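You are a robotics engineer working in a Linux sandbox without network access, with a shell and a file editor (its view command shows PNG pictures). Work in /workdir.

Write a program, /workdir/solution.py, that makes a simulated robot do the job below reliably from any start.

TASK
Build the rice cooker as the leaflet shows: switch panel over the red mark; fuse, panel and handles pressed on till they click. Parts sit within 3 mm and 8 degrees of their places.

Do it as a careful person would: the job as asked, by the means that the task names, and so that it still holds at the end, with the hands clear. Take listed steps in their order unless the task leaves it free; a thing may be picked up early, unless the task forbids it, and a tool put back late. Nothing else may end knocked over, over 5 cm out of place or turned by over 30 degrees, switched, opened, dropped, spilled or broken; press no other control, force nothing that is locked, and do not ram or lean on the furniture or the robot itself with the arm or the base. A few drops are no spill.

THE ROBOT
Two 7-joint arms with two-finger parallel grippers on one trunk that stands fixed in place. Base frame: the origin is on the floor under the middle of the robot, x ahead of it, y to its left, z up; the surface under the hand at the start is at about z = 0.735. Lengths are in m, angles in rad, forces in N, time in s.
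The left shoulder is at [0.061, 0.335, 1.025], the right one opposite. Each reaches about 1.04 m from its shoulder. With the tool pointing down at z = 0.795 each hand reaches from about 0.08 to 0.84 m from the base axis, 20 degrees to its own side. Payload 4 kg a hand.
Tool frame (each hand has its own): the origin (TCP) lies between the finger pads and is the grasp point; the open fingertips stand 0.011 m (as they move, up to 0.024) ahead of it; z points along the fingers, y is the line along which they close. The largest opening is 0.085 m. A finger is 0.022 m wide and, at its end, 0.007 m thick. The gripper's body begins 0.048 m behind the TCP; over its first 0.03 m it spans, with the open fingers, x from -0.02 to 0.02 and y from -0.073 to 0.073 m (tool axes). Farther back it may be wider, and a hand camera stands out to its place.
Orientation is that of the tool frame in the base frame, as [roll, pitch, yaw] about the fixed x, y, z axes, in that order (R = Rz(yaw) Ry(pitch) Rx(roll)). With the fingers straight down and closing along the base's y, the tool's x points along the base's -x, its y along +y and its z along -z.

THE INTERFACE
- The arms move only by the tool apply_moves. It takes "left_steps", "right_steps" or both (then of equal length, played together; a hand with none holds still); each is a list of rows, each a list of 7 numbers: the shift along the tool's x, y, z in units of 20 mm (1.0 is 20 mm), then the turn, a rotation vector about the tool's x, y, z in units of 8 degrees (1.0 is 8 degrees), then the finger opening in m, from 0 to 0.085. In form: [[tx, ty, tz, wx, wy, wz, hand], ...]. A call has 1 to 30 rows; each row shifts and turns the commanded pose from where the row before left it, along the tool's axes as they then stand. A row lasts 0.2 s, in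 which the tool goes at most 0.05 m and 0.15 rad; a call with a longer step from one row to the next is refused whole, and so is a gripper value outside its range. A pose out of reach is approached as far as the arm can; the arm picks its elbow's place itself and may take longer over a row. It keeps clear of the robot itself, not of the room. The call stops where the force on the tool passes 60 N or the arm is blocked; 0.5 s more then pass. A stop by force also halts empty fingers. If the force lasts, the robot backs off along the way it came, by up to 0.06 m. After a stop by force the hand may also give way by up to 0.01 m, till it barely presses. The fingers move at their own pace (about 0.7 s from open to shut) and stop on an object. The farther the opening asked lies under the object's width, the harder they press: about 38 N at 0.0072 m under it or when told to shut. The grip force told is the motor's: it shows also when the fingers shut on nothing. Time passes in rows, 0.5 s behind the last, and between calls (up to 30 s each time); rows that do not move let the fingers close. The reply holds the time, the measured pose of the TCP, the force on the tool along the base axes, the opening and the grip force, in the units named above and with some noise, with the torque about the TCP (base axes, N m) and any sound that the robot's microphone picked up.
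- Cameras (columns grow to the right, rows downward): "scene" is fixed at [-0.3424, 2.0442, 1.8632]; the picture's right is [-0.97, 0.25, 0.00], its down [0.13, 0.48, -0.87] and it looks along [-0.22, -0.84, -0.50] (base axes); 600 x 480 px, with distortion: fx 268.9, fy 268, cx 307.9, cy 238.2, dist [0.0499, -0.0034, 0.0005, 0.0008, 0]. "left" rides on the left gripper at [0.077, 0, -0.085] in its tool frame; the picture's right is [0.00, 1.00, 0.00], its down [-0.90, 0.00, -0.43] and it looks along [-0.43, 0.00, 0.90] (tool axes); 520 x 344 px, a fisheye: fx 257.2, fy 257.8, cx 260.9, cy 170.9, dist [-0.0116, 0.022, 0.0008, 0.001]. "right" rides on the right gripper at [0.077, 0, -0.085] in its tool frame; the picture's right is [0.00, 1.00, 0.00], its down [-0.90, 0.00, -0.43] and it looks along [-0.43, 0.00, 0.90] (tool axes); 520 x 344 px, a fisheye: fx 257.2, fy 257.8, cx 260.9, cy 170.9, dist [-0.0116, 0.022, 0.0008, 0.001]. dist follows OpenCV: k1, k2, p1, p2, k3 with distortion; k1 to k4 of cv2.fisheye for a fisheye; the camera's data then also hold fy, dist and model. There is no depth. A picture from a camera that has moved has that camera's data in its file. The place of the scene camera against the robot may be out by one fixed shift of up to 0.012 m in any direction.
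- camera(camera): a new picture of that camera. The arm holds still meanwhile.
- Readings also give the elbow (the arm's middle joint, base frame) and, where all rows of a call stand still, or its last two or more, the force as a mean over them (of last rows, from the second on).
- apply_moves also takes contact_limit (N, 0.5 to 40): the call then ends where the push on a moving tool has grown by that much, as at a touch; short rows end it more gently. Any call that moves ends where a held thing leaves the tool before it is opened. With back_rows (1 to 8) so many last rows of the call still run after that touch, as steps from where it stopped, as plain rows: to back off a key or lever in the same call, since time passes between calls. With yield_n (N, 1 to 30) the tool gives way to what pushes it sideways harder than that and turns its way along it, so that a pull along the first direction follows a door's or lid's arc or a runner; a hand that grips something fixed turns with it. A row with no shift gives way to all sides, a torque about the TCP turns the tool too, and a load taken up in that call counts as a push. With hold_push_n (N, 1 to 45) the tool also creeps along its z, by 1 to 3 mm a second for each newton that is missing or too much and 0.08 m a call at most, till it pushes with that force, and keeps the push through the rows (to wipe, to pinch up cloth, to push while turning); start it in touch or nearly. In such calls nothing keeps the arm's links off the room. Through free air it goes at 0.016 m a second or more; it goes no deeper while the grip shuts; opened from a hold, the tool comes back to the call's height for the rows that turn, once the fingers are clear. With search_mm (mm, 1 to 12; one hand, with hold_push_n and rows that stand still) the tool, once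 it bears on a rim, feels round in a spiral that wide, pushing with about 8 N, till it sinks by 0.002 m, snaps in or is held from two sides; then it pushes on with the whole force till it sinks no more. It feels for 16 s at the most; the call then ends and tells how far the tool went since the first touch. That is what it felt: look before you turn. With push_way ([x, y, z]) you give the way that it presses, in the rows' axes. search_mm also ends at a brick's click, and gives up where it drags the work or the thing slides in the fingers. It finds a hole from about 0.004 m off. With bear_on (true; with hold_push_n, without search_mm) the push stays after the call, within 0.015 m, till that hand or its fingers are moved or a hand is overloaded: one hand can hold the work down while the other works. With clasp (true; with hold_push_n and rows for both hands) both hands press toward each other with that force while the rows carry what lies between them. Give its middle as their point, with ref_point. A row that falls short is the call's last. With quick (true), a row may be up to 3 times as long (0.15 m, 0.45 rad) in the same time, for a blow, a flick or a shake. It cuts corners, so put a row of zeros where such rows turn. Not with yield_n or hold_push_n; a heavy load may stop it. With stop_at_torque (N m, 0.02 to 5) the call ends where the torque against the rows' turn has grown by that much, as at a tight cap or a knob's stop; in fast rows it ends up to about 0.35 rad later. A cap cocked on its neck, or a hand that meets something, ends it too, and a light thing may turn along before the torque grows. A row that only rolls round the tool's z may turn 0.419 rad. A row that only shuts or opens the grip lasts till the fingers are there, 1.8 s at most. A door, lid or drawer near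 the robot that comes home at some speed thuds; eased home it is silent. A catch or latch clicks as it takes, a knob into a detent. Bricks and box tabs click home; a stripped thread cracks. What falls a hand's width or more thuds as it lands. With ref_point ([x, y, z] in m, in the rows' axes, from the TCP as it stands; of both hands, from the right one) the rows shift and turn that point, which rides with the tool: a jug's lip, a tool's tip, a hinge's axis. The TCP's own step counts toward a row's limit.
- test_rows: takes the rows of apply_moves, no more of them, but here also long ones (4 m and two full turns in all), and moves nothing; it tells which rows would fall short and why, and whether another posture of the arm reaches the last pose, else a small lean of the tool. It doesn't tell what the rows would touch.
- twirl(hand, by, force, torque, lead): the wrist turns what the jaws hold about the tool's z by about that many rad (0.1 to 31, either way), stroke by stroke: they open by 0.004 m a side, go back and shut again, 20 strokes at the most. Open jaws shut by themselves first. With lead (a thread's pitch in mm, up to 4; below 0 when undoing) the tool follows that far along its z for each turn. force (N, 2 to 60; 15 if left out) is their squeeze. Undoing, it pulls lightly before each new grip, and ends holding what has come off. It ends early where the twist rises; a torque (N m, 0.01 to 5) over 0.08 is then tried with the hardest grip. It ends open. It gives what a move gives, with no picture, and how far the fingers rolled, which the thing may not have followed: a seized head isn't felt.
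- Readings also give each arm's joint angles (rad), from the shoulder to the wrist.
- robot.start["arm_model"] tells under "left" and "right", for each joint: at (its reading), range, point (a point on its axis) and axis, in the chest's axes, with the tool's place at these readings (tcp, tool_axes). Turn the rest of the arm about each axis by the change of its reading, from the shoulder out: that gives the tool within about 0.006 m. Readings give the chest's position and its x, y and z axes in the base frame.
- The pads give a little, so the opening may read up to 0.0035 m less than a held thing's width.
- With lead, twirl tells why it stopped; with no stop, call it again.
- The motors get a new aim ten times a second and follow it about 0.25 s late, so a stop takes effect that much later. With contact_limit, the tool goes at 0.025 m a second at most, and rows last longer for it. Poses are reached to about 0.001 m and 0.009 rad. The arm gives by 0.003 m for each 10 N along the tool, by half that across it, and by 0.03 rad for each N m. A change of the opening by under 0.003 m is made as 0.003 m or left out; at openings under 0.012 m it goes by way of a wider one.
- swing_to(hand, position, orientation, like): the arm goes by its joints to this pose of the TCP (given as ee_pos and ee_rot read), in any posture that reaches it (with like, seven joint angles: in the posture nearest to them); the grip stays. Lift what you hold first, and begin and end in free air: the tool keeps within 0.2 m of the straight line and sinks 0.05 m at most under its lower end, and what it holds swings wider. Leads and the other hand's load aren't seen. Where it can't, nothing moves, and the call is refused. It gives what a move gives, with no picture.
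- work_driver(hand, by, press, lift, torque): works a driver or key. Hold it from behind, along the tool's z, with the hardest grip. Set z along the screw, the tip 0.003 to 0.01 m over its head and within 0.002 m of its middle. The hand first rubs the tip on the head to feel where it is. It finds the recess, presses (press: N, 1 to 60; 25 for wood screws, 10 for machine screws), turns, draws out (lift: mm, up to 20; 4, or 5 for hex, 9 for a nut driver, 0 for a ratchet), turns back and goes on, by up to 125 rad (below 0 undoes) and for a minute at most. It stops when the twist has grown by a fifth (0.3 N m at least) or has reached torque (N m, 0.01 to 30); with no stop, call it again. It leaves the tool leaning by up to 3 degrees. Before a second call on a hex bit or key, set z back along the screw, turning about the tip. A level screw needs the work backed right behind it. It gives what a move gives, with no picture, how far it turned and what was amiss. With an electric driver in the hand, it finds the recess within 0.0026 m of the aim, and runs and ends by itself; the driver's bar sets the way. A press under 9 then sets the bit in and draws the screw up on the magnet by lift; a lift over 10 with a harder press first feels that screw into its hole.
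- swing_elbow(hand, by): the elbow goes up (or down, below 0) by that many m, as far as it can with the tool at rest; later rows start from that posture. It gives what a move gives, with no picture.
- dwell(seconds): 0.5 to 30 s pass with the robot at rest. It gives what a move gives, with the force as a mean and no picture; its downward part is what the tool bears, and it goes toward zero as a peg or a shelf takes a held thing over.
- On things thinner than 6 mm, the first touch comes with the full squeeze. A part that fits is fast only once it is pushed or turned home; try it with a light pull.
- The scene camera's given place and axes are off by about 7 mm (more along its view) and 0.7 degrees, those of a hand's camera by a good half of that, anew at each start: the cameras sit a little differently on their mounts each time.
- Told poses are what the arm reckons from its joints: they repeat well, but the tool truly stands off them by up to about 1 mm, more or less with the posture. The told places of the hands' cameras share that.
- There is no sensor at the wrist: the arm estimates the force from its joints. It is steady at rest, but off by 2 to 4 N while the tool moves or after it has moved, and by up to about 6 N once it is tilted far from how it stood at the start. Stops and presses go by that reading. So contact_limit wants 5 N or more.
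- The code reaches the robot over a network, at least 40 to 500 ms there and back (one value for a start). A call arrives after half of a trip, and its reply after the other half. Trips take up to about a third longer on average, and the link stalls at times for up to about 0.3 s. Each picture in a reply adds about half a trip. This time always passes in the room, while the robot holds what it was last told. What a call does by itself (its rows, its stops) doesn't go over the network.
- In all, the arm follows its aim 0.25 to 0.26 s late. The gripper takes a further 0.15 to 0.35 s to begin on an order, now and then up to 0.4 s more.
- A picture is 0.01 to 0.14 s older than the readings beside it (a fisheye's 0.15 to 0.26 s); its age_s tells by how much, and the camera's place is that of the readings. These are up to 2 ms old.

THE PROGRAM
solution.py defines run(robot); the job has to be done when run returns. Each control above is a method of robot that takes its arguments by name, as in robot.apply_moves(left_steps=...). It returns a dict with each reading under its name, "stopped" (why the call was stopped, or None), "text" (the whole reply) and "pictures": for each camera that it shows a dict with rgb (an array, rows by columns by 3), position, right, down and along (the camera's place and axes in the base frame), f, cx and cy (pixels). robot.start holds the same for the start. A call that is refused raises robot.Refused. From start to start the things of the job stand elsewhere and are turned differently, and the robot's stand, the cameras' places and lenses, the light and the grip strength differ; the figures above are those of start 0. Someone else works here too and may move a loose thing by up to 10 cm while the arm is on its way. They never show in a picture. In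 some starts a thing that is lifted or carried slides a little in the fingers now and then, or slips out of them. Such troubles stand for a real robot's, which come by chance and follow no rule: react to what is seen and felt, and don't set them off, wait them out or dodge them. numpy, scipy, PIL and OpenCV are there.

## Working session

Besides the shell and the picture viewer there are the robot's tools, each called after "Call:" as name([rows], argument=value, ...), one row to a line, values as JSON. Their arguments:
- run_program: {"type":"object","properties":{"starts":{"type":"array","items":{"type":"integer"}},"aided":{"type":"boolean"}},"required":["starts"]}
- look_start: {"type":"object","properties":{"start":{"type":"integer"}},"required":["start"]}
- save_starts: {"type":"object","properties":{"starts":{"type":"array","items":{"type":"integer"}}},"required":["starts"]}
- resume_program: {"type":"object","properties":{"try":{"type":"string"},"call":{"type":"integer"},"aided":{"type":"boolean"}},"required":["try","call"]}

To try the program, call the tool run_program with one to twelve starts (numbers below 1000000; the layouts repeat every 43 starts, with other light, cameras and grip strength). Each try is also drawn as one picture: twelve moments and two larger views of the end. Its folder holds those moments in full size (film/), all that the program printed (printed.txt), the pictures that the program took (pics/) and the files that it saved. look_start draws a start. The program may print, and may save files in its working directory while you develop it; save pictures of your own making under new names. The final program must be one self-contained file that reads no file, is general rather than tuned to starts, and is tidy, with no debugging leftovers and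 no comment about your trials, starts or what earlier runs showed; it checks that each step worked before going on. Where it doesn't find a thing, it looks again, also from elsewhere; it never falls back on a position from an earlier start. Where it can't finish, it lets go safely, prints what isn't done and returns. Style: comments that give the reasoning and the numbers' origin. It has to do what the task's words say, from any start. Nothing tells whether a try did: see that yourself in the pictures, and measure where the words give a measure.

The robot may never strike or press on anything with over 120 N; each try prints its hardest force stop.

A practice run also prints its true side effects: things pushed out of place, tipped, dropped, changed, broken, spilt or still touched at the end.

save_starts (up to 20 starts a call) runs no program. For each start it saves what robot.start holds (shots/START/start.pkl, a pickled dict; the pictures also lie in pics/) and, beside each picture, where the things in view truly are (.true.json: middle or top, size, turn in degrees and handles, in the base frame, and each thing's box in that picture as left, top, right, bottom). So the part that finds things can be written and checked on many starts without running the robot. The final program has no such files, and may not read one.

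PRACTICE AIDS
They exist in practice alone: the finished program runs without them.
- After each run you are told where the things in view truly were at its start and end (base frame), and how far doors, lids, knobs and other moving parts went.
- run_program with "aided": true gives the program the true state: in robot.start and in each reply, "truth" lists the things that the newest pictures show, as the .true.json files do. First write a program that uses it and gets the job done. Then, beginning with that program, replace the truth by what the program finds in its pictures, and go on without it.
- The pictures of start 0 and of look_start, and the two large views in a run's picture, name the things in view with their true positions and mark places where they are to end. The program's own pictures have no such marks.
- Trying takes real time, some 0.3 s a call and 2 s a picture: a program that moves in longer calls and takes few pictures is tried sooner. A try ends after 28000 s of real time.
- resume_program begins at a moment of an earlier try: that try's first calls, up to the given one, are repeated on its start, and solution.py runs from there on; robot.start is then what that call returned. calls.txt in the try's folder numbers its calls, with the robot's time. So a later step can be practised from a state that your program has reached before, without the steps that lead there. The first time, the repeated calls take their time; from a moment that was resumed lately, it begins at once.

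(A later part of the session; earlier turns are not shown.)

```bash
cd /workdir && cat src/p3_arm.py
```

```text
# ---------------------------------------------------------------- arms

OPEN = 85 * MM
STRETCH = 0.725         # shoulder to wrist: 10 mm short of a straight arm
FOLDED = 0.315          # the same with the elbow 0.2 rad short of its limit
PACE, TURNING = 45 * MM, 0.14                 # a row may take 50 mm and 0.15 rad
TOUCH = 6               # N: the least contact that the arm tells from its own motion
SPRINGINESS = 0.7 * MM  # for each newton: read off as a push is taken back step by step
SAG = 0.85 * MM         # the cameras' heights show the tool this much under its reading
FINGERS_DOWN = np.diag([-1.0, 1, -1])


def tool_axes(heading, lean=(0, 0, 0)):
    """Fingers down with the camera facing along the heading, then leant by a level turn."""
    return turn(lean) @ turn(heading * Z) @ FINGERS_DOWN


def heading_and_lean(pose):
    hinge = np.cross(-Z, pose[:3, 2])
    lean = unit(hinge) * np.arctan2(np.linalg.norm(hinge), -pose[2, 2])
    level = turn(-lean) @ pose[:3, :3] @ FINGERS_DOWN
    return np.arctan2(level[1, 0], level[0, 0]), lean


def glide(start, end, laps=0, pace=PACE):
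    """Poses, one a row, on the straight line; laps adds whole turns to the shortest turn."""
    (heading, lean), (last_heading, last_lean) = heading_and_lean(start), heading_and_lean(end)
    swing = (last_heading - heading + np.pi) % (2 * np.pi) - np.pi + 2 * np.pi * laps
    shift, tip = end[:3, 3] - start[:3, 3], last_lean - lean
    count = 1 + int(max(np.linalg.norm(shift) / pace, (abs(swing) + np.linalg.norm(tip)) / TURNING))
    return [frame(start[:3, 3] + share * shift, tool_axes(heading + share * swing, lean + share * tip))
            for share in np.arange(1, count + 1) / count]


class Chain:
    """The joints of one arm, from the robot's own model of it."""

    def __init__(self, model, chest):
        self.zero, self.limits = np.array(model["at"]), np.array(model["range"])
        self.axes = unit(np.array(model["axis"]) @ chest[:3, :3].T)
        self.points = carry(chest, np.array(model["point"]))
        self.tool = chest @ frame(
            model["tcp"], Rotation.from_matrix(np.transpose(model["tool_axes"])).as_matrix())
        self.shoulder = self.points[1]
        self.upper_arm, self.forearm = np.linalg.norm(self.points[[3, 5]] - self.points[[1, 3]], axis=1)

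    def forward(self, angles):
        """The tool's pose, and a point and the direction of each joint's axis."""
        rotation, shift, points, axes = np.eye(3), np.zeros(3), [], []
        for axis, point, change in zip(self.axes, self.points, angles - self.zero):
            points.append(rotation @ point + shift)
            axes.append(rotation @ axis)
            rotation = rotation @ turn(axis * change)
            shift = points[-1] - rotation @ point
        return frame(shift, rotation) @ self.tool, np.array(points), np.array(axes)

    def follow(self, angles, poses, spare):
        """The joint angles and elbow places on the way through these poses, or None where a
        joint gets nearer to its limit than spare. Like the robot, it moves the joints least."""
        # A straight wrist loses a way of turning, so it keeps to the side that it is bent to.
        limits = self.limits.copy()
        limits[5, int(angles[5] < 0)] = 0
        least = np.minimum(limits[:, 0] + spare, angles - 0.01)
        most = np.maximum(limits[:, 1] - spare, angles + 0.01)
        elbows = []
        for pose in poses:
            for _ in range(2):
                tool, points, axes = self.forward(angles)
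                miss = np.r_[pose[:3, 3] - tool[:3, 3],
                             cv2.Rodrigues(pose[:3, :3] @ tool[:3, :3].T)[0][:, 0]]
                rates = np.c_[np.cross(axes, tool[:3, 3] - points), axes]
                angles = angles + rates @ np.linalg.solve(rates.T @ rates + 1e-4 * np.eye(6), miss)
            if np.any(angles < least) or np.any(angles > most):
                return None
            elbows.append(points[3])
        return angles, np.array(elbows)

    def wrist(self, poses):
        """The way from the shoulder to the wrist."""
        return poses[..., :3, 3] - WRIST * poses[..., :3, 2] - self.shoulder

    def leeway(self, poses):
        """How far the arm, elbow up, is from too straight or too folded at each of these poses.
        The wrist's bend has to lie between 0.3 and 1.85 rad; a radian of it counts as 0.15 m."""
        along, length = unit(self.wrist(poses)), np.linalg.norm(self.wrist(poses), axis=-1)
        droop = np.arccos(np.clip((self.forearm ** 2 + length ** 2 - self.upper_arm ** 2)
                                  / (2 * self.forearm * length), -1, 1))[..., None]
        forearm = np.cos(droop) * along - np.sin(droop) * unit(Z - along * along[..., 2:])
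        bend = np.arccos(np.clip((forearm * poses[..., :3, 2]).sum(-1), -1, 1))
        margins = STRETCH - length, length - FOLDED, 0.15 * (bend - 0.3), 0.15 * (1.85 - bend)
        return np.min(margins, axis=0)

    def drawn_in(self, pose):
        """The pose, shifted level toward the shoulder as far as is needed to reach it."""
        out = self.wrist(pose)
        excess = np.linalg.norm(out[:2]) - np.sqrt(max(STRETCH ** 2 - out[2] ** 2, 0))
        return frame(-max(excess, 0) * unit(out * (1, 1, 0))) @ pose


class Hand:
    """One arm with its gripper and camera."""

    def __init__(self, robot, side):
        self.robot, self.side, self.eye = robot, side, Eye()
        start = robot.start
        self.chain = Chain(start["arm_model"][side],
                           frame(start["chest position"], np.transpose(start["chest axes"])))
        # What it carries, that thing's pose in the tool, its width there, and where it was taken.
        self.load = self.hold = self.width = self.origin = None
        self.clicked = self.gauged = False
        self.droop = 0                                    # how far it stands lower than most arms do
        self.read(start)
        self.aim, self.asked = self.pose, OPEN
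        self.look(start)

    def read(self, reply):
        def own(name):
            return np.array(reply[f"{self.side}_{name}"])

        self.pose = frame(own("ee_pos") - self.droop * Z,
                          Rotation.from_euler("xyz", own("ee_rot")).as_matrix())
        self.angles, self.opening = own("joint angles"), float(own("opening"))
        self.stopped = reply["stopped"]
        self.clicked |= any(sound in reply.get("heard", "") for sound in ("snap", "click"))
        if self.load:
            self.load.pose = self.pose @ self.hold

    def correct_height(self, droop):
        self.droop, self.pose, self.aim = droop, raised(self.pose, -droop), raised(self.aim, -droop)

    def _send(self, poses, **options):
        """One call that goes through the poses, one a row."""
        rows = []
        for before, after in zip([self.aim] + poses, poses):
            step = inverse(before) @ after
            rows.append([*(step[:3, 3] / (20 * MM)).tolist(),
                         *(turn_vector(step[:3, :3]) / (8 * DEG)).tolist(), float(self.asked)])
        self.read(self.robot.apply_moves(**{f"{self.side}_steps": rows}, **options))
        self.aim = self.pose if self.stopped else poses[-1]
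        if self.load and not self.holds():                # a grip that has given way may take again
            self.opening = float(self.robot.dwell(seconds=2)[f"{self.side}_opening"])
        if self.load and not self.holds():
            raise Trouble(f"the {self.load.kind.name} has slipped out of the fingers")

    def holds(self):
        """Whether the fingers stand as far apart as their load is wide, less what the pads give."""
        return abs(self.opening - self.width) < 3 * MM

    def play(self, poses, feeling=False):
        """Go through the poses in free air; feeling, it goes slowly and stops at a light touch."""
        for first in range(0, len(poses), 30):
            self._send(poses[first:first + 30], **{"contact_limit": 2 * TOUCH} if feeling else {})
            if self.stopped:
                raise Trouble(f"the {self.side} hand was {self.stopped}")
            # Rows count from the commanded pose, which the arm trails by up to 0.5 mm. So the
            # aim is kept by reckoning, and only drawn toward the readings.
            trail = self.pose[:3, 3] - self.aim[:3, 3]
            trust = 1 if feeling or np.linalg.norm(trail) > 1.5 * MM else 0.25
            twist = turn_vector(self.pose[:3, :3] @ self.aim[:3, :3].T)
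            self.aim = nudged(self.aim, trust * np.r_[trail, twist], np.eye(3), self.aim[:3, 3])

    def ease_to(self, pose, pace=8 * MM):
        """A slow straight move with two rows of rest, that ends within 0.3 mm."""
        self.play(glide(self.aim, pose, pace=pace) + [pose, pose])

    def sink_to(self, height, pace):
        """Go straight down to this height, or to the first touch; it ends without pressing.
        Feeling moves come out up to 5 % long or short, so each stretch starts from the reading."""
        line = self.aim
        while True:
            poses = glide(self.aim, raised(line, height - line[2, 3]), pace=pace)
            self._send(poses[:30], contact_limit=TOUCH)
            self.aim = raised(line, self.pose[2, 3] - line[2, 3])
            if self.stopped:
                return
            if len(poses) <= 30:
                break
        if self.pose[2, 3] > height + MM:
            self._send([raised(self.aim, self.pose[2, 3] - height - 0.5 * MM)])
            self.aim = raised(line, self.pose[2, 3] - line[2, 3])

    def push(self, force, goal):
        """Press straight down with this force and, once it bears, shift the aim level to the goal.
        The push lasts after the call: the aim then lies under the tool by the arm's give."""
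        aside = (goal - self.aim)[:3, 3] * (1, 1, 0)
        poses = [frame(share * aside) @ self.aim for share in np.clip(np.arange(-1, 9) / 4, 0, 1)]
        self._send(poses, hold_push_n=force, push_way=(-self.aim[2, :3]).tolist())
        if not self.stopped:
            self.aim = raised(self.aim, self.pose[2, 3] - force * SPRINGINESS - self.aim[2, 3])

    def grip(self, opening):
        self.asked = np.clip(opening, 0, OPEN)
        self._send([self.aim] * 2)

    def lift_elbow(self, allowed=60 * MM):
        """The elbow creeps sideways from move to move; at its highest it is clear of the wall."""
        elbow, wrist = self.chain.forward(self.angles)[1][[3, 5]] - self.chain.shoulder
        if abs(elbow @ unit(np.cross(wrist, Z))) > allowed:
            self.read(self.robot.swing_elbow(hand=self.side, by=0.2))
            self.aim = self.pose

    def plain_posture(self):
        """Shoulder and wrist can each be bent the other way, with the joints on either side of the
        bend half a turn on. Of these postures, the one that keeps them far from their limits."""
        angles = self.angles.copy()
        shoulder, wrist = angles[:3], angles[4:]
        for joints, twisted in ((shoulder, np.abs(shoulder[::2]).sum() > np.pi), (wrist, wrist[1] < 0)):
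            if twisted:
                joints[:] = joints * (1, -1, 1) - np.sign(joints) * (np.pi, 0, np.pi)
        return angles

    def untwist(self):
        """Swing into the plain posture, with the fingers down."""
        axes = Rotation.from_matrix(tool_axes(heading_and_lean(self.aim)[0]))
        self.read(self.robot.swing_to(hand=self.side, position=self.aim[:3, 3].tolist(),
                                      orientation=axes.as_euler("xyz").tolist(),
                                      like=self.plain_posture().tolist()))
        self.aim = self.pose

    def look(self, reply=None):
        picture = (reply or self.robot.camera(camera=self.side))["pictures"][self.side]
        self.shot = Shot(picture, self.eye, raised(self.pose, -SAG), self.opening)
        return self.shot

    def imagine(self, tool):
        """The camera as it would stand at another pose, to tell what would be in sight there."""
        return Shot(self.shot.picture, self.eye, tool, OPEN)
```

```bash
cd /workdir && cat src/p4_plan.py
```

```text
# ---------------------------------------------------------------- ways through the room

WIDE_BERTH = 18 * MM    # kept from everything on the way over the bench
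ELBOW = 52 * MM         # the arm's radius at its middle joint, rounded up
SPARE = 0.2             # rad that a plan leaves each joint short of its limit
OVER_ALL = 140 * MM     # the tool point's height at which the fingers clear the shell by as much


class Bench:
    """All that is known to stand on and around the bench."""

    def __init__(self, hands):
        self.hands, self.furniture, self.things = hands, [], []
        self.mat = self.corners = None                    # the mat's pose, and the area to search

    def furnish(self, mat):
        self.mat, self.corners = mat, mat[:2, 3] + np.array([(-0.42, -0.38), (0.25, 0.46)])
        self.furniture = [Thing(WALL, mat), Thing(NEXT_PLACE, mat), Thing(LEAFLET, mat @ LEAFLET_ON_MAT)]

    def besides(self, *things):
        return [thing for thing in self.things if thing not in things]

    def apart_from(self, thing):
        """The parts that stay behind when this one is carried off."""
        return [other for other in self.besides(thing) if not (thing and other.host is thing)]

    def around(self, thing):
        return self.besides(thing) + self.furniture

    def loose(self, thing):
        """The other parts that are not built in."""
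        return [other for other in self.besides(thing) if not other.host and other.kind is not BASE]

    @contextmanager
    def without(self, things):
        """For planning: these things are gone meanwhile."""
        before, self.things = self.things, self.besides(*things)
        try:
            yield
        finally:
            self.things = before

    def above(self, x, y, z, heading):
        """A pose of the tool over the mat; from its middle in mm, heading in degrees."""
        return self.mat @ frame(np.array([x, y, z]) * MM, tool_axes(heading * DEG))

    def home(self, hand):
        """Where a hand waits while the other one works: aside, but far enough out that the
        upper arm does not stand upright, where the shoulder's joints line up."""
        return self.above(-200, 520, 170, -90) if hand.side == "left" else self.above(-225, -250, 170, 90)

    def gap(self, hand, poses, balls, ignore=None):
        """The least distance (up to 30 mm) of these balls, riding on the tool, from anything."""
        poses = np.array(poses)
        points = (balls[:, :3] @ poses[:, :3, :3].transpose(0, 2, 1) + poses[:, None, :3, 3]).reshape(-1, 3)
        radii = np.tile(balls[:, 3], len(poses))
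        idle = [Thing(IDLE_HAND, frame(self.home(other)[:3, 3]))
                for other in self.hands if other is not hand]
        least = min(30 * MM, (points[:, 2] - radii).min() - BENCH_Z)
        for thing in self.apart_from(ignore) + self.furniture + idle:
            local = carry(inverse(thing.pose), points)
            near = np.maximum(thing.kind.low - local, local - thing.kind.high).max(1) - radii < least
            if near.any():
                # Parts may stand close to the wall, which is drawn 10 mm too near: it needs less berth.
                gap = (thing.distance(points[near]) - radii[near]).min()
                least = min(least, 6 * gap if thing.kind is WALL else gap)
        return least

    def follow(self, hand, angles, poses, spare=SPARE, berth=WIDE_BERTH):
        """The joint angles after these poses, or None if a joint or the wall is in the way."""
        if np.linalg.norm(hand.chain.wrist(np.array(poses)), axis=1).max() > STRETCH + 3 * MM:
            return None
        result = hand.chain.follow(angles, poses, spare)
        if result and self.furniture[0].distance(result[1]).min() > ELBOW + berth:
            return result[0]
        return None

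    def way(self, hand, start, angles, goal, opening, load=None, hold=None, spare=SPARE, berth=WIDE_BERTH):
        """Legs (up, over, down) as low as is safe, and the joint angles at their end; or None."""
        balls = hand_balls(opening)
        if load:
            balls = np.vstack([balls, np.c_[carry(hold, load.kind.skin), np.zeros(len(load.kind.skin))]])

        def clear(first, last, laps, margin):
            return self.gap(hand, [first] + glide(first, last, laps, 12 * MM), balls, load) >= margin

        def over(pose, level):
            """The pose at that level, drawn into reach and away from the wall."""
            pose = hand.chain.drawn_in(raised(pose, max(level - pose[2, 3], 0)))
            room = (self.furniture[0].distance(carry(pose, balls[:, :3])) - balls[:, 3]).min()
            return frame(max(4 * MM - room, 0) * self.mat[:3, 1]) @ pose

        def reached(first, last, laps):
            return [hand.chain.drawn_in(pose) for pose in glide(first, last, laps)]

        # The way up and the way down may come as close to things as their ends do.
        tight = min(0.5 * MM, self.gap(hand, [start, goal], balls, load) - 0.5 * MM)
        # A load is carried low, where a slip does least harm. An empty hand goes over the tallest
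        # part, since someone may have moved it.
        lowest = min(start[2, 3], goal[2, 3]) if load else BENCH_Z + OVER_ALL
        # From under one of the shell's ledges, the way leads aside before it leads up.
        exits = [frame((*polar(30 * MM, bearing), 0)) @ start for bearing in range(0, 360, 30)]
        roofed = load and not clear(start, raised(start, 60 * MM), 0, tight)
        out = max(exits, key=lambda pose: self.gap(hand, [pose], balls, load)) if roofed else start
        if not clear(start, out, 0, tight):
            return None
        for laps in (0, 1, -1):
            if self.follow(hand, angles, reached(start, goal, laps), spare, berth) is None:
                continue
            for level in np.arange(lowest, BENCH_Z + 0.36, 15 * MM):
                first, last = over(out, level), over(goal, level)
                if not (clear(first, last, laps, berth) and clear(out, first, 0, tight)
                        and clear(last, goal, 0, tight)):
                    continue
                legs = [glide(start, out), glide(out, first), reached(first, last, laps), glide(last, goal)]
                legs = [leg for leg, before in zip(legs, (start, out, first, last))
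                        if not np.allclose(leg[-1], before, atol=1e-4)]
                end = self.follow(hand, angles, sum(legs, [start]), spare, berth)
                if end is not None:
                    return legs, end
        return None


# ---------------------------------------------------------------- choosing hand and grip

ROOMY = 1.5             # the crowding of a hand that has 3.5 mm of room
HOVER = 45 * MM         # from this far above its grip the hand looks at a part once more
BACK = 120 * MM         # from this far behind the fingers come in for a push
PATIENCE = 100          # links of a chain of moves that are tried; each takes up to a second or so
Grip = namedtuple("Grip", "pose width opening cost")      # pose: the tool's, in the part's frame
Move = namedtuple("Move", "thing hand grip goal")
TURNED = [np.eye(3), ON_SIDE, ON_SIDE.T, ON_SIDE @ ON_SIDE]       # the rests that a part is turned to


def up_of(pose):
    """Which of its own axes points up."""
    axis = np.abs(pose[2, :3]).argmax()
    return tuple(np.sign(pose[2, axis]) * np.eye(3)[axis] + 0)


def levelled(pose):
    """The axes of a part that leans on something, once it lies flat."""
    up = pose[:3, :3] @ up_of(pose)
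    return turn(unit(np.cross(up, Z)) * np.arccos(min(up[2], 1))) @ pose[:3, :3]


def level_grips(kind, pinch, up):
    """Fingertip places, tool axes and costs for lifting a part and setting it down as it is.
    The hand leans only about the line along which the fingers close, so the pads stay flat."""
    heights, leans = kind.skin @ up, (0, 7, -7, 14, -14, 21, -21, 28, -28)
    for y, lean in itertools.product((pinch.direction, -pinch.direction), leans):
        z = -np.cos(lean * DEG) * up - np.sin(lean * DEG) * np.cross(y, up)
        # The leaning pad's lower corner goes as deep as the bite allows.
        lowest = max(heights.max() - kind.bite, heights.min() + 1.5 * MM)
        depth = heights.max() - lowest - PAD * abs(np.sin(lean * DEG))
        if depth > 2.5 * MM:
            # The pad's middle line crosses the pinch half way down the gripped stretch.
            crossing = pinch.point + (heights.max() - depth / 2 - pinch.point @ up) * up
            yield crossing - z * depth / 2 / (z @ up), y, z, pinch.cost + abs(lean) / 20


def tipping_grips(kind, pinch, up, up_after):
    """The same for a quarter turn: the hand leans by about half of it at either end."""
    for y, lean in itertools.product((pinch.direction, -pinch.direction), (35, 40, 45, 50, 55)):
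        z = -np.cos(lean * DEG) * up - np.sin(lean * DEG) * up_after
        lowest = [max((kind.skin @ axis).max() - 25 * MM, (kind.skin @ axis).min() + 1.5 * MM)
                  + PAD * abs(np.cross(y, z) @ axis) for axis in (up, up_after)]
        yield np.linalg.solve([up, up_after, y], [*lowest, pinch.point @ y]), y, z, 0


@cache
def grips(kind, up, up_after):
    """The grips for lifting a part with one of its axes up and setting it down with the same
    or the next one up."""
    up, up_after, found = np.array(up), np.array(up_after), []
    for pinch in kind.pinches:
        slant = max(abs(pinch.direction @ up), abs(pinch.direction @ up_after))
        if pinch.cost and abs((pinch.point - kind.middle) @ up) > 4.5 * MM:
            continue
        if slant < 0.1 and up @ up_after > 0.5:
            options = level_grips(kind, pinch, up)
        elif slant < 0.1 and up @ up_after > -0.5 and not pinch.cost:
            options = tipping_grips(kind, pinch, up, up_after)
        elif kind is POT and up @ Z > 0.5 < up_after @ Z:
            z = unit(np.cross(pinch.direction, np.cross(pinch.direction, Z)))
            options = [(pinch.point, side * pinch.direction, z, 0) for side in (1, -1)]
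        else:
            continue
        opening = min(pinch.width + kind.spare, OPEN)
        balls = hand_balls(opening)
        for tip, y, z, cost in options:
            pose = frame(tip - tip_ahead(pinch.width) * z, np.array([np.cross(y, z), y, z]).T)
            if (kind.distance(carry(pose, balls[:, :3])) - balls[:, 3]).min() > 1 * MM:
                found.append(Grip(pose, pinch.width, opening, cost))
    return found


@contextmanager
def supposing(thing, pose):
    """For planning: the thing stands at this pose meanwhile."""
    before, thing.pose = thing.pose, pose
    try:
        yield
    finally:
        thing.pose = before


class Planner:
    """Chooses the next move of a part: which hand, which grip, and where to."""

    def __init__(self, bench):
        self.bench, self.patience = bench, PATIENCE

    def crowding(self, hand, thing, pose, opening):
        """The cost of bringing the fingers straight down to this pose: nil with 8 mm of room."""
        balls = hand_balls(opening)
        if self.bench.gap(hand, [pose], balls, thing) < 0.5 * MM:
            return np.inf
        descent = [raised(pose, height * MM) for height in (6, 14, 24, 34, 45, 60, 80)]
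        gap = self.bench.gap(hand, descent, balls, thing)
        return np.inf if gap < 1.5 * MM else max(8 * MM - gap, 0) / (3 * MM)

    def blindness(self, thing, pose, grip):
        """The cost of a grip over which the camera cannot see a small part at this pose."""
        camera = carry(raised(pose @ grip.pose, HOVER), CAMERA)
        line = carry(pose, thing.kind.middle) - camera
        run = min(other.hit(camera, unit(line)[None])[0] for other in self.bench.besides(thing))
        # The last 12 mm may pass through the pin or the blade that takes the part.
        return 3 * (thing.kind not in LARGE and run < np.linalg.norm(line) - 12 * MM)

    def strain(self, hand, poses, hover):
        """The cost of the arm's posture over each of these poses: nil with 40 mm of leeway."""
        leeway = np.minimum(hand.chain.leeway(poses), hand.chain.leeway(raised(poses, hover)))
        return np.where(leeway > 4 * MM, np.maximum(1 - leeway / (40 * MM), 0), np.inf)

    def within_reach(self, thing, pose, spare, crowded=np.inf):
        """Whether a hand gets at the thing at this pose, less crowded than that, with the fingers
        so much wider apart than the thing."""
        return any(self.strain(hand, pose @ grip.pose, HOVER) < np.inf
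                   and self.crowding(hand, thing, pose @ grip.pose, min(grip.width + spare, OPEN)) < crowded
                   for grip in grips(thing.kind, up_of(pose), up_of(pose)) for hand in self.bench.hands)

    def liftable(self, thing, crowded=np.inf):
        return self.within_reach(thing, thing.pose, thing.kind.spare, crowded)

    def placeable(self, thing, seat):
        """Whether a hand gets at the seat, and no loose part lies under it or right beside it."""
        footprint = carry(seat, thing.kind.skin) * (1, 1, 0) + (BENCH_Z + 7 * MM) * Z
        return (all(other.distance(footprint).min() > 12 * MM for other in self.bench.loose(thing))
                and self.within_reach(thing, seat, thing.kind.release))

    def visit(self, hand, start, angles, end, hover, *held):
        """The joint angles after going over this pose, down to it and up again; or None."""
        above = raised(end, hover)
        way = self.bench.way(hand, start, angles, above, *held)
        return way and self.bench.follow(hand, way[1], glide(above, end) + glide(end, above))

    def moves(self, thing, goals, hover=HOVER, extra=0):
        """The moves that bring the thing to one of the goals in one grip: the best for each goal,
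        the cheapest first. Room and joints are checked only for those that come to the top.
        The goals have the same side up; extra is what each costs of itself."""
        options = grips(thing.kind, up_of(thing.pose), up_of(goals[0]))
        if not options:
            return
        picks = thing.pose @ np.array([grip.pose for grip in options])
        puts = np.array(goals)[:, None] @ np.array([grip.pose for grip in options])
        swings = np.array([apart(thing.pose, goal)[1] for goal in goals])
        queue = []
        for side, hand in enumerate(self.bench.hands):
            # Turning the part or the hand costs a little, so that of equal moves the plainest wins.
            costs = ((0.2 * swings + extra)[:, None] + self.strain(hand, puts, hover)
                     + [grip.cost + 0.1 * apart(hand.aim, pick)[1] for grip, pick in zip(options, picks)]
                     + self.strain(hand, picks, HOVER))
            queue += [(costs[goal, grip], False, side, goal, grip)
                      for goal, grip in np.argwhere(costs < np.inf)]
        heapq.heapify(queue)

        @cache
        def pick_crowding(hand, grip):
            # A pot that has come to lean may be in the way of the fingers itself.
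            return self.crowding(hand, None if thing.kind is POT else thing, picks[grip],
                                 options[grip].opening)

        @cache
        def lifted(hand, grip):
            return self.visit(hand, hand.aim, hand.angles, picks[grip], HOVER, options[grip].opening)

        done, failures = set(), 0
        while queue and failures < 40:
            cost, checked, side, goal, grip = heapq.heappop(queue)
            hand, put, width = self.bench.hands[side], puts[goal, grip], options[grip].width
            if goal in done or pick_crowding(hand, grip) == np.inf:
                continue
            if not checked:
                cost += (pick_crowding(hand, grip) + self.blindness(thing, thing.pose, options[grip])
                         + self.crowding(hand, thing, put, width + thing.kind.release)
                         + self.blindness(thing, goals[goal], options[grip]))
                if cost < np.inf:
                    heapq.heappush(queue, (cost, True, side, goal, grip))
            elif lifted(hand, grip) is not None:
                angles = self.visit(hand, raised(picks[grip], HOVER), lifted(hand, grip), put, hover,
                                    width, thing, inverse(options[grip].pose))
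                home = self.bench.home(hand)
                if angles is not None and self.bench.way(hand, raised(put, hover), angles, home, width):
                    done.add(goal)
                    yield Move(thing, hand, options[grip], goals[goal])
                else:
                    failures += 1

    def free_spots(self, thing):
        """Places on the bench with room around them, best where both hands reach well. The bench
        ends 437 mm before the mat's middle; small parts stay farther from there, as they may roll."""
        ahead = range(-320 if thing.kind in LARGE else -260, 121, 20)
        places = carry(self.bench.mat, patch(ahead, range(-280, 301, 20), [10]))
        size = thing.kind.high[0] if thing.kind in LARGE else thing.kind.reach
        rooms = {other: np.linalg.norm((places - other.middle)[:, :2], axis=1) - other.kind.high[0] - size
                 if other.kind in LARGE else other.distance(places) - size
                 for other in self.bench.around(thing)}
        room = np.min(list(rooms.values()), axis=0)
        # The hands want 70 mm around the base for their work.
        ease = np.min([left - 70 * MM * (other.kind is BASE and thing.kind in LARGE)
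                       for other, left in rooms.items()], axis=0)
        far = np.max([np.linalg.norm(places - hand.chain.shoulder, axis=1)
                      for hand in self.bench.hands], axis=0)
        worth = np.minimum(ease, 70 * MM) - 0.15 * far - 0.1 * np.linalg.norm(places - thing.middle, axis=1)
        spots = []
        for index in np.argsort(-worth):
            place = places[index, :2]
            if room[index] > 12 * MM and all(np.linalg.norm(place - spot) > 70 * MM for spot in spots):
                spots.append(place)
        return spots[:8]

    def set_downs(self, thing, rest):
        """Moves that lay the thing on a free spot, resting as given; the better spots first."""
        spots, headings = self.free_spots(thing), np.arange(0, 360, 30) * DEG
        goals = [resting(thing.kind, *spot, heading, rest) for spot in spots for heading in headings]
        if goals:
            yield from self.moves(thing, goals, extra=0.7 * np.arange(len(spots)).repeat(len(headings)))

    def chain(self, thing, seats, hover, shifts):
        """The first move of a chain that seats the thing: quarter turns until it is the right way
        up, with so many plain shifts among them, and then the move to the seat. Or None."""
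        def turns_left(axes):
            return min(1 - np.dot(up_of(axes), up_of(seat)) for seat in seats)

        start = thing.pose
        self.patience -= 1
        if turns_left(start) == 0 and shifts == 0:
            same_side_up = [seat for seat in seats if up_of(seat) == up_of(start)]
            return next(self.moves(thing, same_side_up, hover), None)
        options = [(rest, shifts) for rest in TURNED if turns_left(rest) == turns_left(start) - 1]
        if shifts:
            options.insert(0, (levelled(start), shifts - 1))
        for rest, shifts_left in options:
            for move in itertools.islice(self.set_downs(thing, rest), 14):
                if self.patience <= 0:
                    return None
                with supposing(thing, move.goal):
                    if self.chain(thing, seats, hover, shifts_left):
                        return move
        return None

    def clearing(self, thing, has_room):
        """A move that takes a loose part away, so that the thing comes to have room; or None."""
        def has_room_without(others):
            with self.bench.without(others):
                return has_room()

        hindrances = self.bench.loose(thing)
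        if not has_room_without(hindrances):
            return None
        for other in list(hindrances):
            rest = [hindrance for hindrance in hindrances if hindrance is not other]
            hindrances = rest if has_room_without(rest) else hindrances
        for other in hindrances:
            for move in itertools.islice(self.set_downs(other, levelled(other.pose)), 40):
                with supposing(other, move.goal):
                    if has_room_without([hindrance for hindrance in hindrances if hindrance is not other]):
                        return move
        return None

    def push(self, thing):
        """How shut fingers can push a hemmed-in part to where it is easily lifted: a hand and its
        poses along the bench; or None. The fingers' broad sides and the least lean come first."""
        points, middle = carry(thing.pose, thing.kind.skin), thing.middle
        leans = [0 * X] + [np.r_[polar(lean * DEG, toward), 0]
                           for lean in (15, 30, 42) for toward in range(0, 360, 45)]
        for length, bearing in itertools.product((50 * MM, 80 * MM, 110 * MM), range(0, 360, 20)):
            way = np.r_[polar(1, bearing), 0]
            track = np.vstack([points + share * length * way for share in np.arange(1, 11) / 10])
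            if min(other.distance(track).min() for other in self.bench.around(thing)) < 0:
                continue
            with supposing(thing, frame(length * way) @ thing.pose):
                if not self.liftable(thing, ROOMY):
                    continue
            behind = middle - (((middle - points) @ way).max() + PAD + 4 * MM) * way
            for lean, twist, hand in itertools.product(leans, (90, -90, 0, 180), self.bench.hands):
                axes = tool_axes((bearing + twist) * DEG, lean)
                tip = np.r_[behind[:2], BENCH_Z + 3 * MM + PAD * np.sin(np.linalg.norm(lean))]
                first = frame(tip - tip_ahead(0) * axes[:, 2], axes)
                poses = [first] + glide(first, frame((length + 8 * MM) * way) @ first, pace=10 * MM)
                # The fingers come and go along their own length, which takes them under a ledge.
                swept = np.array([[pose @ frame(-share * BACK * Z) for share in np.linspace(0, 1, 9)]
                                  for pose in poses])
                if (hand.chain.leeway(swept).min() > 4 * MM
                        and self.bench.gap(hand, swept[0], hand_balls(0)) > MM
                        and self.bench.gap(hand, np.vstack(swept), hand_balls(0), thing) > MM
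                        and self.visit(hand, hand.aim, hand.angles, swept[0, -1], MM, 0) is not None):
                    return hand, poses
        return None

    def next_move(self, thing, seats, hover):
        """Room is made first: at the seat, and where the thing lies."""
        for has_room in (lambda: self.placeable(thing, seats[0]), lambda: self.liftable(thing)):
            move = None if has_room() else self.clearing(thing, has_room)
            if move:
                return move
        if thing.kind is LEVER and up_of(thing.pose)[0]:
            # No grip turns the switch arm off its edge; but it topples once it leans by over 20 degrees.
            return next(self.set_downs(thing, turn(-58 * DEG * up_of(thing.pose)[0] * Y)), None)
        for shifts in range(3):
            self.patience = PATIENCE
            move = self.chain(thing, seats, hover, shifts)
            if move:
                return move
        return self.clearing(thing, lambda: self.liftable(thing, ROOMY))
```

```bash
cd /workdir && tail -45 runs/058_start395/dev.txt | cut -c1-260; grep -n "POT = " -A32 src/p1_shapes.py; cat t113.py
```

```text
  shove right 0
  check  (0)
  [628] host shell 0.83/291 d[-1.5  1.6  0. ] r[ 0.   0.  -0.2] | t-e [ 0.1 -0.3  0. ] tilt 0
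  [628] host plate 0.98/175 d[-0.   0.2  0. ] r[0. 0. 0.] | t-e [-0.4  0.  -0.2] tilt 0
  check  (1)
  [633] host shell 0.86/284 d[-0.1 -1.   0. ] r[0.  0.  0.2] | t-e [0.2 0.7 0. ] tilt 0
  [633] host plate 0.97/180 d[-0.3 -0.3  0. ] r[ 0.  0. -0.] | t-e [-0.1  0.4 -0.2] tilt 0
  centre shell [ 1.1 -0.4] [0.9 0.3] [ 1.  -0.1]
  check  (1)
  [640] host shell 0.63/197 d[-0.2 -0.   0. ] r[0.  0.  0.2] | t-e [0.4 0.8 0. ] tilt 0
  shove right 8
  check  (0)
  [651] host shell 0.90/292 d[1.5 1.1 0. ] r[ 0.   0.  -0.4] | t-e [-0.1 -0.3  0. ] tilt 0
  [651] host plate 0.97/174 d[0.5 0.5 0. ] r[ 0.   0.  -0.1] | t-e [-0.6 -0.1 -0.2] tilt 0
  check  (1)
  [656] host shell 0.86/288 d[-0.4 -0.9  0. ] r[0.  0.  0.1] | t-e [0.3 0.6 0. ] tilt 0
  [656] host plate 0.97/176 d[-0.7 -0.3  0. ] r[0. 0. 0.] | t-e [ 0.1  0.2 -0.2] tilt 0
  centre shell [ 0.1 -0.3] [-0.2  0.3] [-0.  0.]
[657] t=1359 inner pot SEAT right w8 [ 740. -358.  780.] h-90 l15 -> [668. -93. 786.] h-84 l15
  check  (0)
  [662] host shell 0.83/428 d[-0.2 -0.2  0. ] r[0.  0.  0.3] | t-e [0.5 0.8 0. ] tilt 0
  check  (2)
  [668] loose pot 0.87/231 d[-0.6 -0.3  0. ] r[0. 0. 0.] | t-e [ 1.  -0.3  0.3] tilt 0
  [673] load pot 0.86/198 d[-0.6 -5.5 15. ] r[ 5.  -0.1 -0. ] | t-e [-0.5  1.1  0.3] tilt 5
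  [678] load pot 0.17/198 d[0.8 0.5 0.3] r[-0.9 -0.8 -0.1] | t-e [-28.8 -14.9   9.5] tilt 22
the inner pot is not in the fingers as it was taken; looking again
the inner pot has slipped out of the fingers; looking again
    [681] apply_moves stopped in row 3 (right hand): the arm was blocked; the commanded pose is now the measured one {'open': (0.0848, 0.0032)}
the right hand was stopped in row 3 (right hand): the arm was blocked; the commanded pose is now the measured one; looking again
    [682] apply_moves stopped in row 1 (right hand): the arm was blocked; the commanded pose is now the measured one {'open': (0.0848, 0.0032)}
the right hand was stopped in row 1 (right hand): the arm was blocked; the commanded pose is now the measured one; looking again
    [683] apply_moves stopped in row 1 (right hand): the arm was blocked; the commanded pose is now the measured one {'open': (0.0848, 0.0032)}
the right hand was stopped in row 1 (right hand): the arm was blocked; the commanded pose is now the measured one; looking again
    [684] apply_moves stopped in row 1 (right hand): the arm was blocked; the commanded pose is now the measured one {'open': (0.0848, 0.0032)}
the right hand was stopped in row 1 (right hand): the arm was blocked; the commanded pose is now the measured one; looking again
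    [685] apply_moves stopped in row 1 (right hand): the arm was blocked; the commanded pose is now the measured one {'open': (0.0848, 0.0032)}
the right hand was stopped in row 1 (right hand): the arm was blocked; the commanded pose is now the measured one; looking again
    [686] apply_moves stopped in row 1 (right hand): the arm was blocked; the commanded pose is now the measured one {'open': (0.0848, 0.0032)}
the right hand was stopped in row 1 (right hand): the arm was blocked; the commanded pose is now the measured one; looking again
    [687] apply_moves stopped in row 1 (right hand): the arm was blocked; the commanded pose is now the measured one {'open': (0.0848, 0.0032)}
the right hand was stopped in row 1 (right hand): the arm was blocked; the commanded pose is now the measured one; looking again
    [688] apply_moves stopped in row 1 (right hand): the arm was blocked; the commanded pose is now the measured one {'open': (0.0848, 0.0032)}
the right hand was stopped in row 1 (right hand): the arm was blocked; the commanded pose is now the measured one; looking again
    [689] apply_moves stopped in row 1 (right hand): the arm was blocked; the commanded pose is now the measured one {'open': (0.0848, 0.0032)}
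Not mounted: inner pot, lid
268:POT = Kind(
269-    "inner pot", [POT_TUBE, Tube(77, (86, 89.4), 70), Tube(69, (0, 10))],
270-    [circle(76.8, 89.4, polarity=1), circle(68.8, 88, polarity=-1), circle(72, 8), circle(68.9, 9.9)],
271-    "dark", ROUND, under_flange(71.8, 86, 4.3, 8.4, 15), spare=24, release=11, flanked=[POT_TUBE])
272-KNOB_TUBE = Tube(15, (31, 42))
273-LID = Kind(
274-    "lid", [Tube(66, (0, 8)), Tube(78, (8, 10.6)), Tube(55, (10, 17)), Tube(30, (17, 22)),
275-            Tube(7, (22, 31)), KNOB_TUBE],
276-    [circle(78, 10.2), circle(15.2, 42)], "pale", ROUND, across(30), bite=12, spare=16,
277-    flanked=[KNOB_TUBE])
278-
279-COUNTS = {SHELL: 1, BASE: 1, POT: 1, LID: 1, PLATE: 1,
280-          PANEL: 1, FUSE: 1, LEVER: 1, HANDLE: 2, SENSOR: 1, SPRING: 1, POST: 3}
281-LARGE = [SHELL, BASE, POT, LID, PLATE]
282-# Where the shut fingers push the parts that have play in their seats: the radius of the face (a
283-# wall from inside, the knob from outside) and a height so low that the part slides and does not tip.
284-SHOVES = {SHELL: (77 * MM, 68 * MM), POT: (68.7 * MM, 57 * MM), LID: (-15 * MM, 32 * MM)}
285-FLOORS = {BASE: 8 * MM, PLATE: 19 * MM}       # level faces on which a dropped part may come to lie
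286-
287-
288-def obstacle(name, *solids):
289-    return Kind(name, solids, [solid.edges() for solid in solids], None, 1)
290-
291-
292-# The furniture keeps its place around the middle of the blue mat (x ahead, y to the left).
293-MAT_HALF = np.array([185, 350]) * MM
294-WALL = obstacle("wall", Box((-700, 700), (-500, -385), (-100, 900)))
295-NEXT_PLACE = obstacle("parts of the next workplace", Box((-160, 400), (400, 1000), (0, 18)),
296-                      Box((-160, 400), (432, 1000), (0, 70)), Tube(95, (0, 45), at=(85, 476)))
297-LEAFLET = obstacle("leaflet", Box((0, 60), (-215, 215), (0, 340)))
298-LEAFLET_ON_MAT = frame((178 * MM, 0, 0), turn(37 * DEG * Y))
299-IDLE_HAND = obstacle("other hand", Tube(105, (-30, 400)))
300-# The bright brims of pot and lid are easily taken for the shell's rim in their shadow,
import glob,re,collections,numpy as np
D=collections.defaultdict(list);S=collections.Counter();n=0
for f in sorted(glob.glob('runs/04[4-9]_start*/dev.txt')+glob.glob('runs/05[0-4]_start*/dev.txt')):
    t=open(f).read();n+=1
    for m in re.finditer(r'load (\w+) [\d.]+/\d+ d\[(.*?)\] r\[(.*?)\]',t):
        D[m[1]].append(np.r_[np.array(m[2].split(),float),np.array(m[3].split(),float)])
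    for m in re.finditer(r'^(.*); looking again',t,re.M): S[m[1]]+=1
print(n)
for k in ('shell','plate','lid','base','panel','pot'):
    a=np.abs(np.array(D[k]));print(k,len(a),'med',np.round(np.median(a,0),1),'p90',np.round(np.percentile(a,90,axis=0),1),'max',a.max(0))
for k,v in S.most_common(): print(v,k[:110])
```

```bash
cd /workdir && cat src/dev.py src/x.py x_old.py; cat resume.txt
```

```text
# ================================================================ development hooks (not in the final file)
import pickle, traceback, time
LOG = []
NOTES = []
NAMES = {'rice cooker base': BASE, 'ceramic post': POST, 'switch arm': LEVER, 'sensor spring': SPRING,
         'heating plate': PLATE, 'pot sensor': SENSOR, 'rice cooker shell': SHELL, 'inner pot': POT,
         'rice cooker lid': LID, 'thermal fuse': FUSE, 'switch panel': PANEL, 'side handle': HANDLE}


class Spy:
    def __init__(self, robot):
        self._robot, self.start, self.Refused = robot, robot.start, robot.Refused
        self.calls = 0
        self.last = robot.start
        self.now = robot.start.get("time_s", 0)
        self.truth = robot.start.get("truth") or []
        LOG.append(("start", {}, robot.start))

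    def __getattr__(self, name):
        def call(**kw):
            reply = getattr(self._robot, name)(**kw)
            self.calls += 1
            self.last = reply
            self.now = reply.get("time_s", self.now)
            if name == "camera":
                self.truth = reply.get("truth") or []
            LOG.append((name, kw, reply))
            extra = {k: v for k, v in reply.items() if k not in KNOWN and not k.startswith(("left", "right", "chest", "stopped in"))}
            why = reply.get("stopped") or ""
            if why and "changed by as much" not in why:
                extra["open"] = reply.get("left_opening"), reply.get("right_opening")
            if "changed by as much as was asked" in why:
                why = ""
            if extra or why:
                print(f"    [{self.calls}] {name}", why, extra or "")
            return reply
        return call


KNOWN = {"head pan, tilt", "stops so far", "stopped", "text", "time_s", "truth", "pictures", "taken"}


def against_truth(thing, axes=np.eye(3)):
    kind = thing.kind
    centre = carry(thing.pose, (kind.low + kind.high) / 2)
    same = [t for t in SPY.truth if NAMES.get(t["name"]) is kind]
    if not same:
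        return ""
    t = min(same, key=lambda t: np.linalg.norm(t["centre"] - centre))
    return f"| t-e {np.round((t['centre'] - centre) @ axes / MM, 1)} tilt {t['tilt']}"


def faces_truth(thing):
    for t in SPY.truth:
        if NAMES.get(t["name"]) is thing.kind:
            axes = turn(t["yaw"] * DEG * Z) @ turn(t["tilt"] * DEG * X)
            return f"z agree {axes[:, 2] @ thing.pose[:3, 2]:.1f} y agree {axes[:, 1] @ thing.pose[:3, 1]:.1f}"


def found_note(thing, share):
    if JOB.rounds > 1 or share < 0.6:
        print(f"  found {thing.kind.name} {share:.2f}", np.round(thing.middle / MM), np.round(thing.pose[2, :3]))


def note(tag, thing, fit, before, shot, axes=np.eye(3)):
    move = (thing.middle - carry(before, thing.kind.middle)) @ axes / MM
    twist = turn_vector(thing.pose[:3, :3] @ before[:3, :3].T) @ axes / DEG
    print(f"  [{SPY.calls}] {tag} {thing.kind.name.split()[-1]} {fit.share:.2f}/{fit.count} d{np.round(move, 1)} r{np.round(twist, 1)}",
          against_truth(thing, axes))
    NOTES.append((SPY.calls, tag, thing.kind.name, thing.pose, before, shot.eye.error,
                  [(t.kind.name, t.pose) for t in JOB.bench.things if t is not thing], shot.eye.gain, tuple(fit)))


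def tell(move, final):
    thing = move.thing
    pick, put = thing.pose @ move.grip.pose, move.goal @ move.grip.pose
    (h0, l0), (h1, l1) = heading_and_lean(pick), heading_and_lean(put)
    print(f"[{SPY.calls}] t={SPY.now:.0f} {thing.kind.name} {'SEAT' if final else 'down'} {move.hand.side} w{move.grip.width / MM:.0f}",
          np.round(thing.middle / MM), f"h{h0 / DEG:.0f} l{np.linalg.norm(l0) / DEG:.0f} ->", np.round(move.goal[:3, 3] / MM),
          f"h{h1 / DEG:.0f} l{np.linalg.norm(l1) / DEG:.0f}")


SNAPS = {}
RESUME = None


def snapshot(job, step):
    things = job.bench.things
    SNAPS[SPY.calls] = dict(
        step=[s is step for s in STEPS].index(True), mat=job.bench.mat, start={k: v for k, v in FIRST.items() if k != "truth"}, rounds=job.rounds,
        things=[(t.kind.name, t.pose, things.index(t.host) if t.host else None, STEPS.index(t.step) if t.step else None, t.faces_known) for t in things],
        hands=[(h.aim, h.asked, h.eye.error, h.eye.gain, h.pose, h.angles, h.opening) for h in job.hands])


def restore(robot, snap):
    global JOB, FIRST
    FIRST = robot.start = snap["start"]
    job = Job(robot)
    kinds = {k.name: k for k in COUNTS}
    job.bench.furnish(snap["mat"])
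    job.rounds = snap["rounds"]
    job.bench.things[:] = [Thing(kinds[t[0]], t[1]) for t in snap["things"]]
    for kind in (BASE, SHELL, None):
      for thing, (_, pose, host, step, known) in zip(job.bench.things, snap["things"]):
        if kind in (None, thing.kind):
            thing.host = None if host is None else job.bench.things[host]
            thing.pose, thing.step, thing.faces_known = pose, None if step is None else STEPS[step], known
    for h, values in zip(job.hands, snap["hands"]):
        h.aim, h.asked, h.eye.error, h.eye.gain, h.pose, h.angles, h.opening = values
    return job, STEPS[snap["step"]:]


def experiment(job, steps):
    job.build((Trouble,))
    job.withdraw((Trouble,))


_run = run
_init = Job.__init__


def _new_init(self, robot):
    global JOB
    JOB = self
    _init(self, robot)


Job.__init__ = _new_init


def run(robot):
    global SPY
    global FIRST
    SPY = Spy(robot)
    FIRST = robot.start
    np.set_printoptions(precision=4, suppress=True, linewidth=200)
    import builtins
    out = open("dev.txt", "w")
    real = builtins.print
    globals()["print"] = lambda *a, **k: (real(*a, **k, file=out), out.flush())
    try:
        if RESUME:
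            SPY.calls = RESUME[1]
            experiment(*restore(SPY, pickle.load(open(f"/workdir/runs/{RESUME[0]}/snaps.pkl", "rb"))[RESUME[1]]))
        else:
            _run(SPY)
    except Exception:
        print(traceback.format_exc())
        real(traceback.format_exc()[-200:])
    real("end", SPY.calls, round(SPY.now), "left", len(JOB.steps_left()))
    with open("log.pkl", "wb") as f:
        pickle.dump(LOG, f)
    with open("notes.pkl", "wb") as f:
        pickle.dump(NOTES, f)
    with open("snaps.pkl", "wb") as f:
        pickle.dump(SNAPS, f)

RESUME = tuple(eval(open("/workdir/resume.txt").read()))


def experiment(job, steps):
    job.handled = {step.kind for step in STEPS[:STEPS.index(steps[0]) + 1]}
    reply = SPY.dwell(seconds=0.5)
    for hand in job.hands:
        hand.read(reply)
        hand.aim, hand.gauged = hand.pose, True
    job.bench.things = job.bench.besides(job.the(POT))
    job.take_stock()
    job.build((Trouble,))
    job.withdraw((Trouble,))

RESUME = tuple(eval(open("/workdir/resume.txt").read()))


def experiment(job, steps):
    job.handled = {step.kind for step in STEPS[:STEPS.index(steps[0]) + 1]}
    stop = STEPS[STEPS.index(steps[0]) + (2 if steps[0].kind is PLATE else 1):]
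    del STEPS[STEPS.index(stop[0]):]
    job.build((Trouble,))
    job.withdraw((Trouble,))
("054_start352", 729)
```

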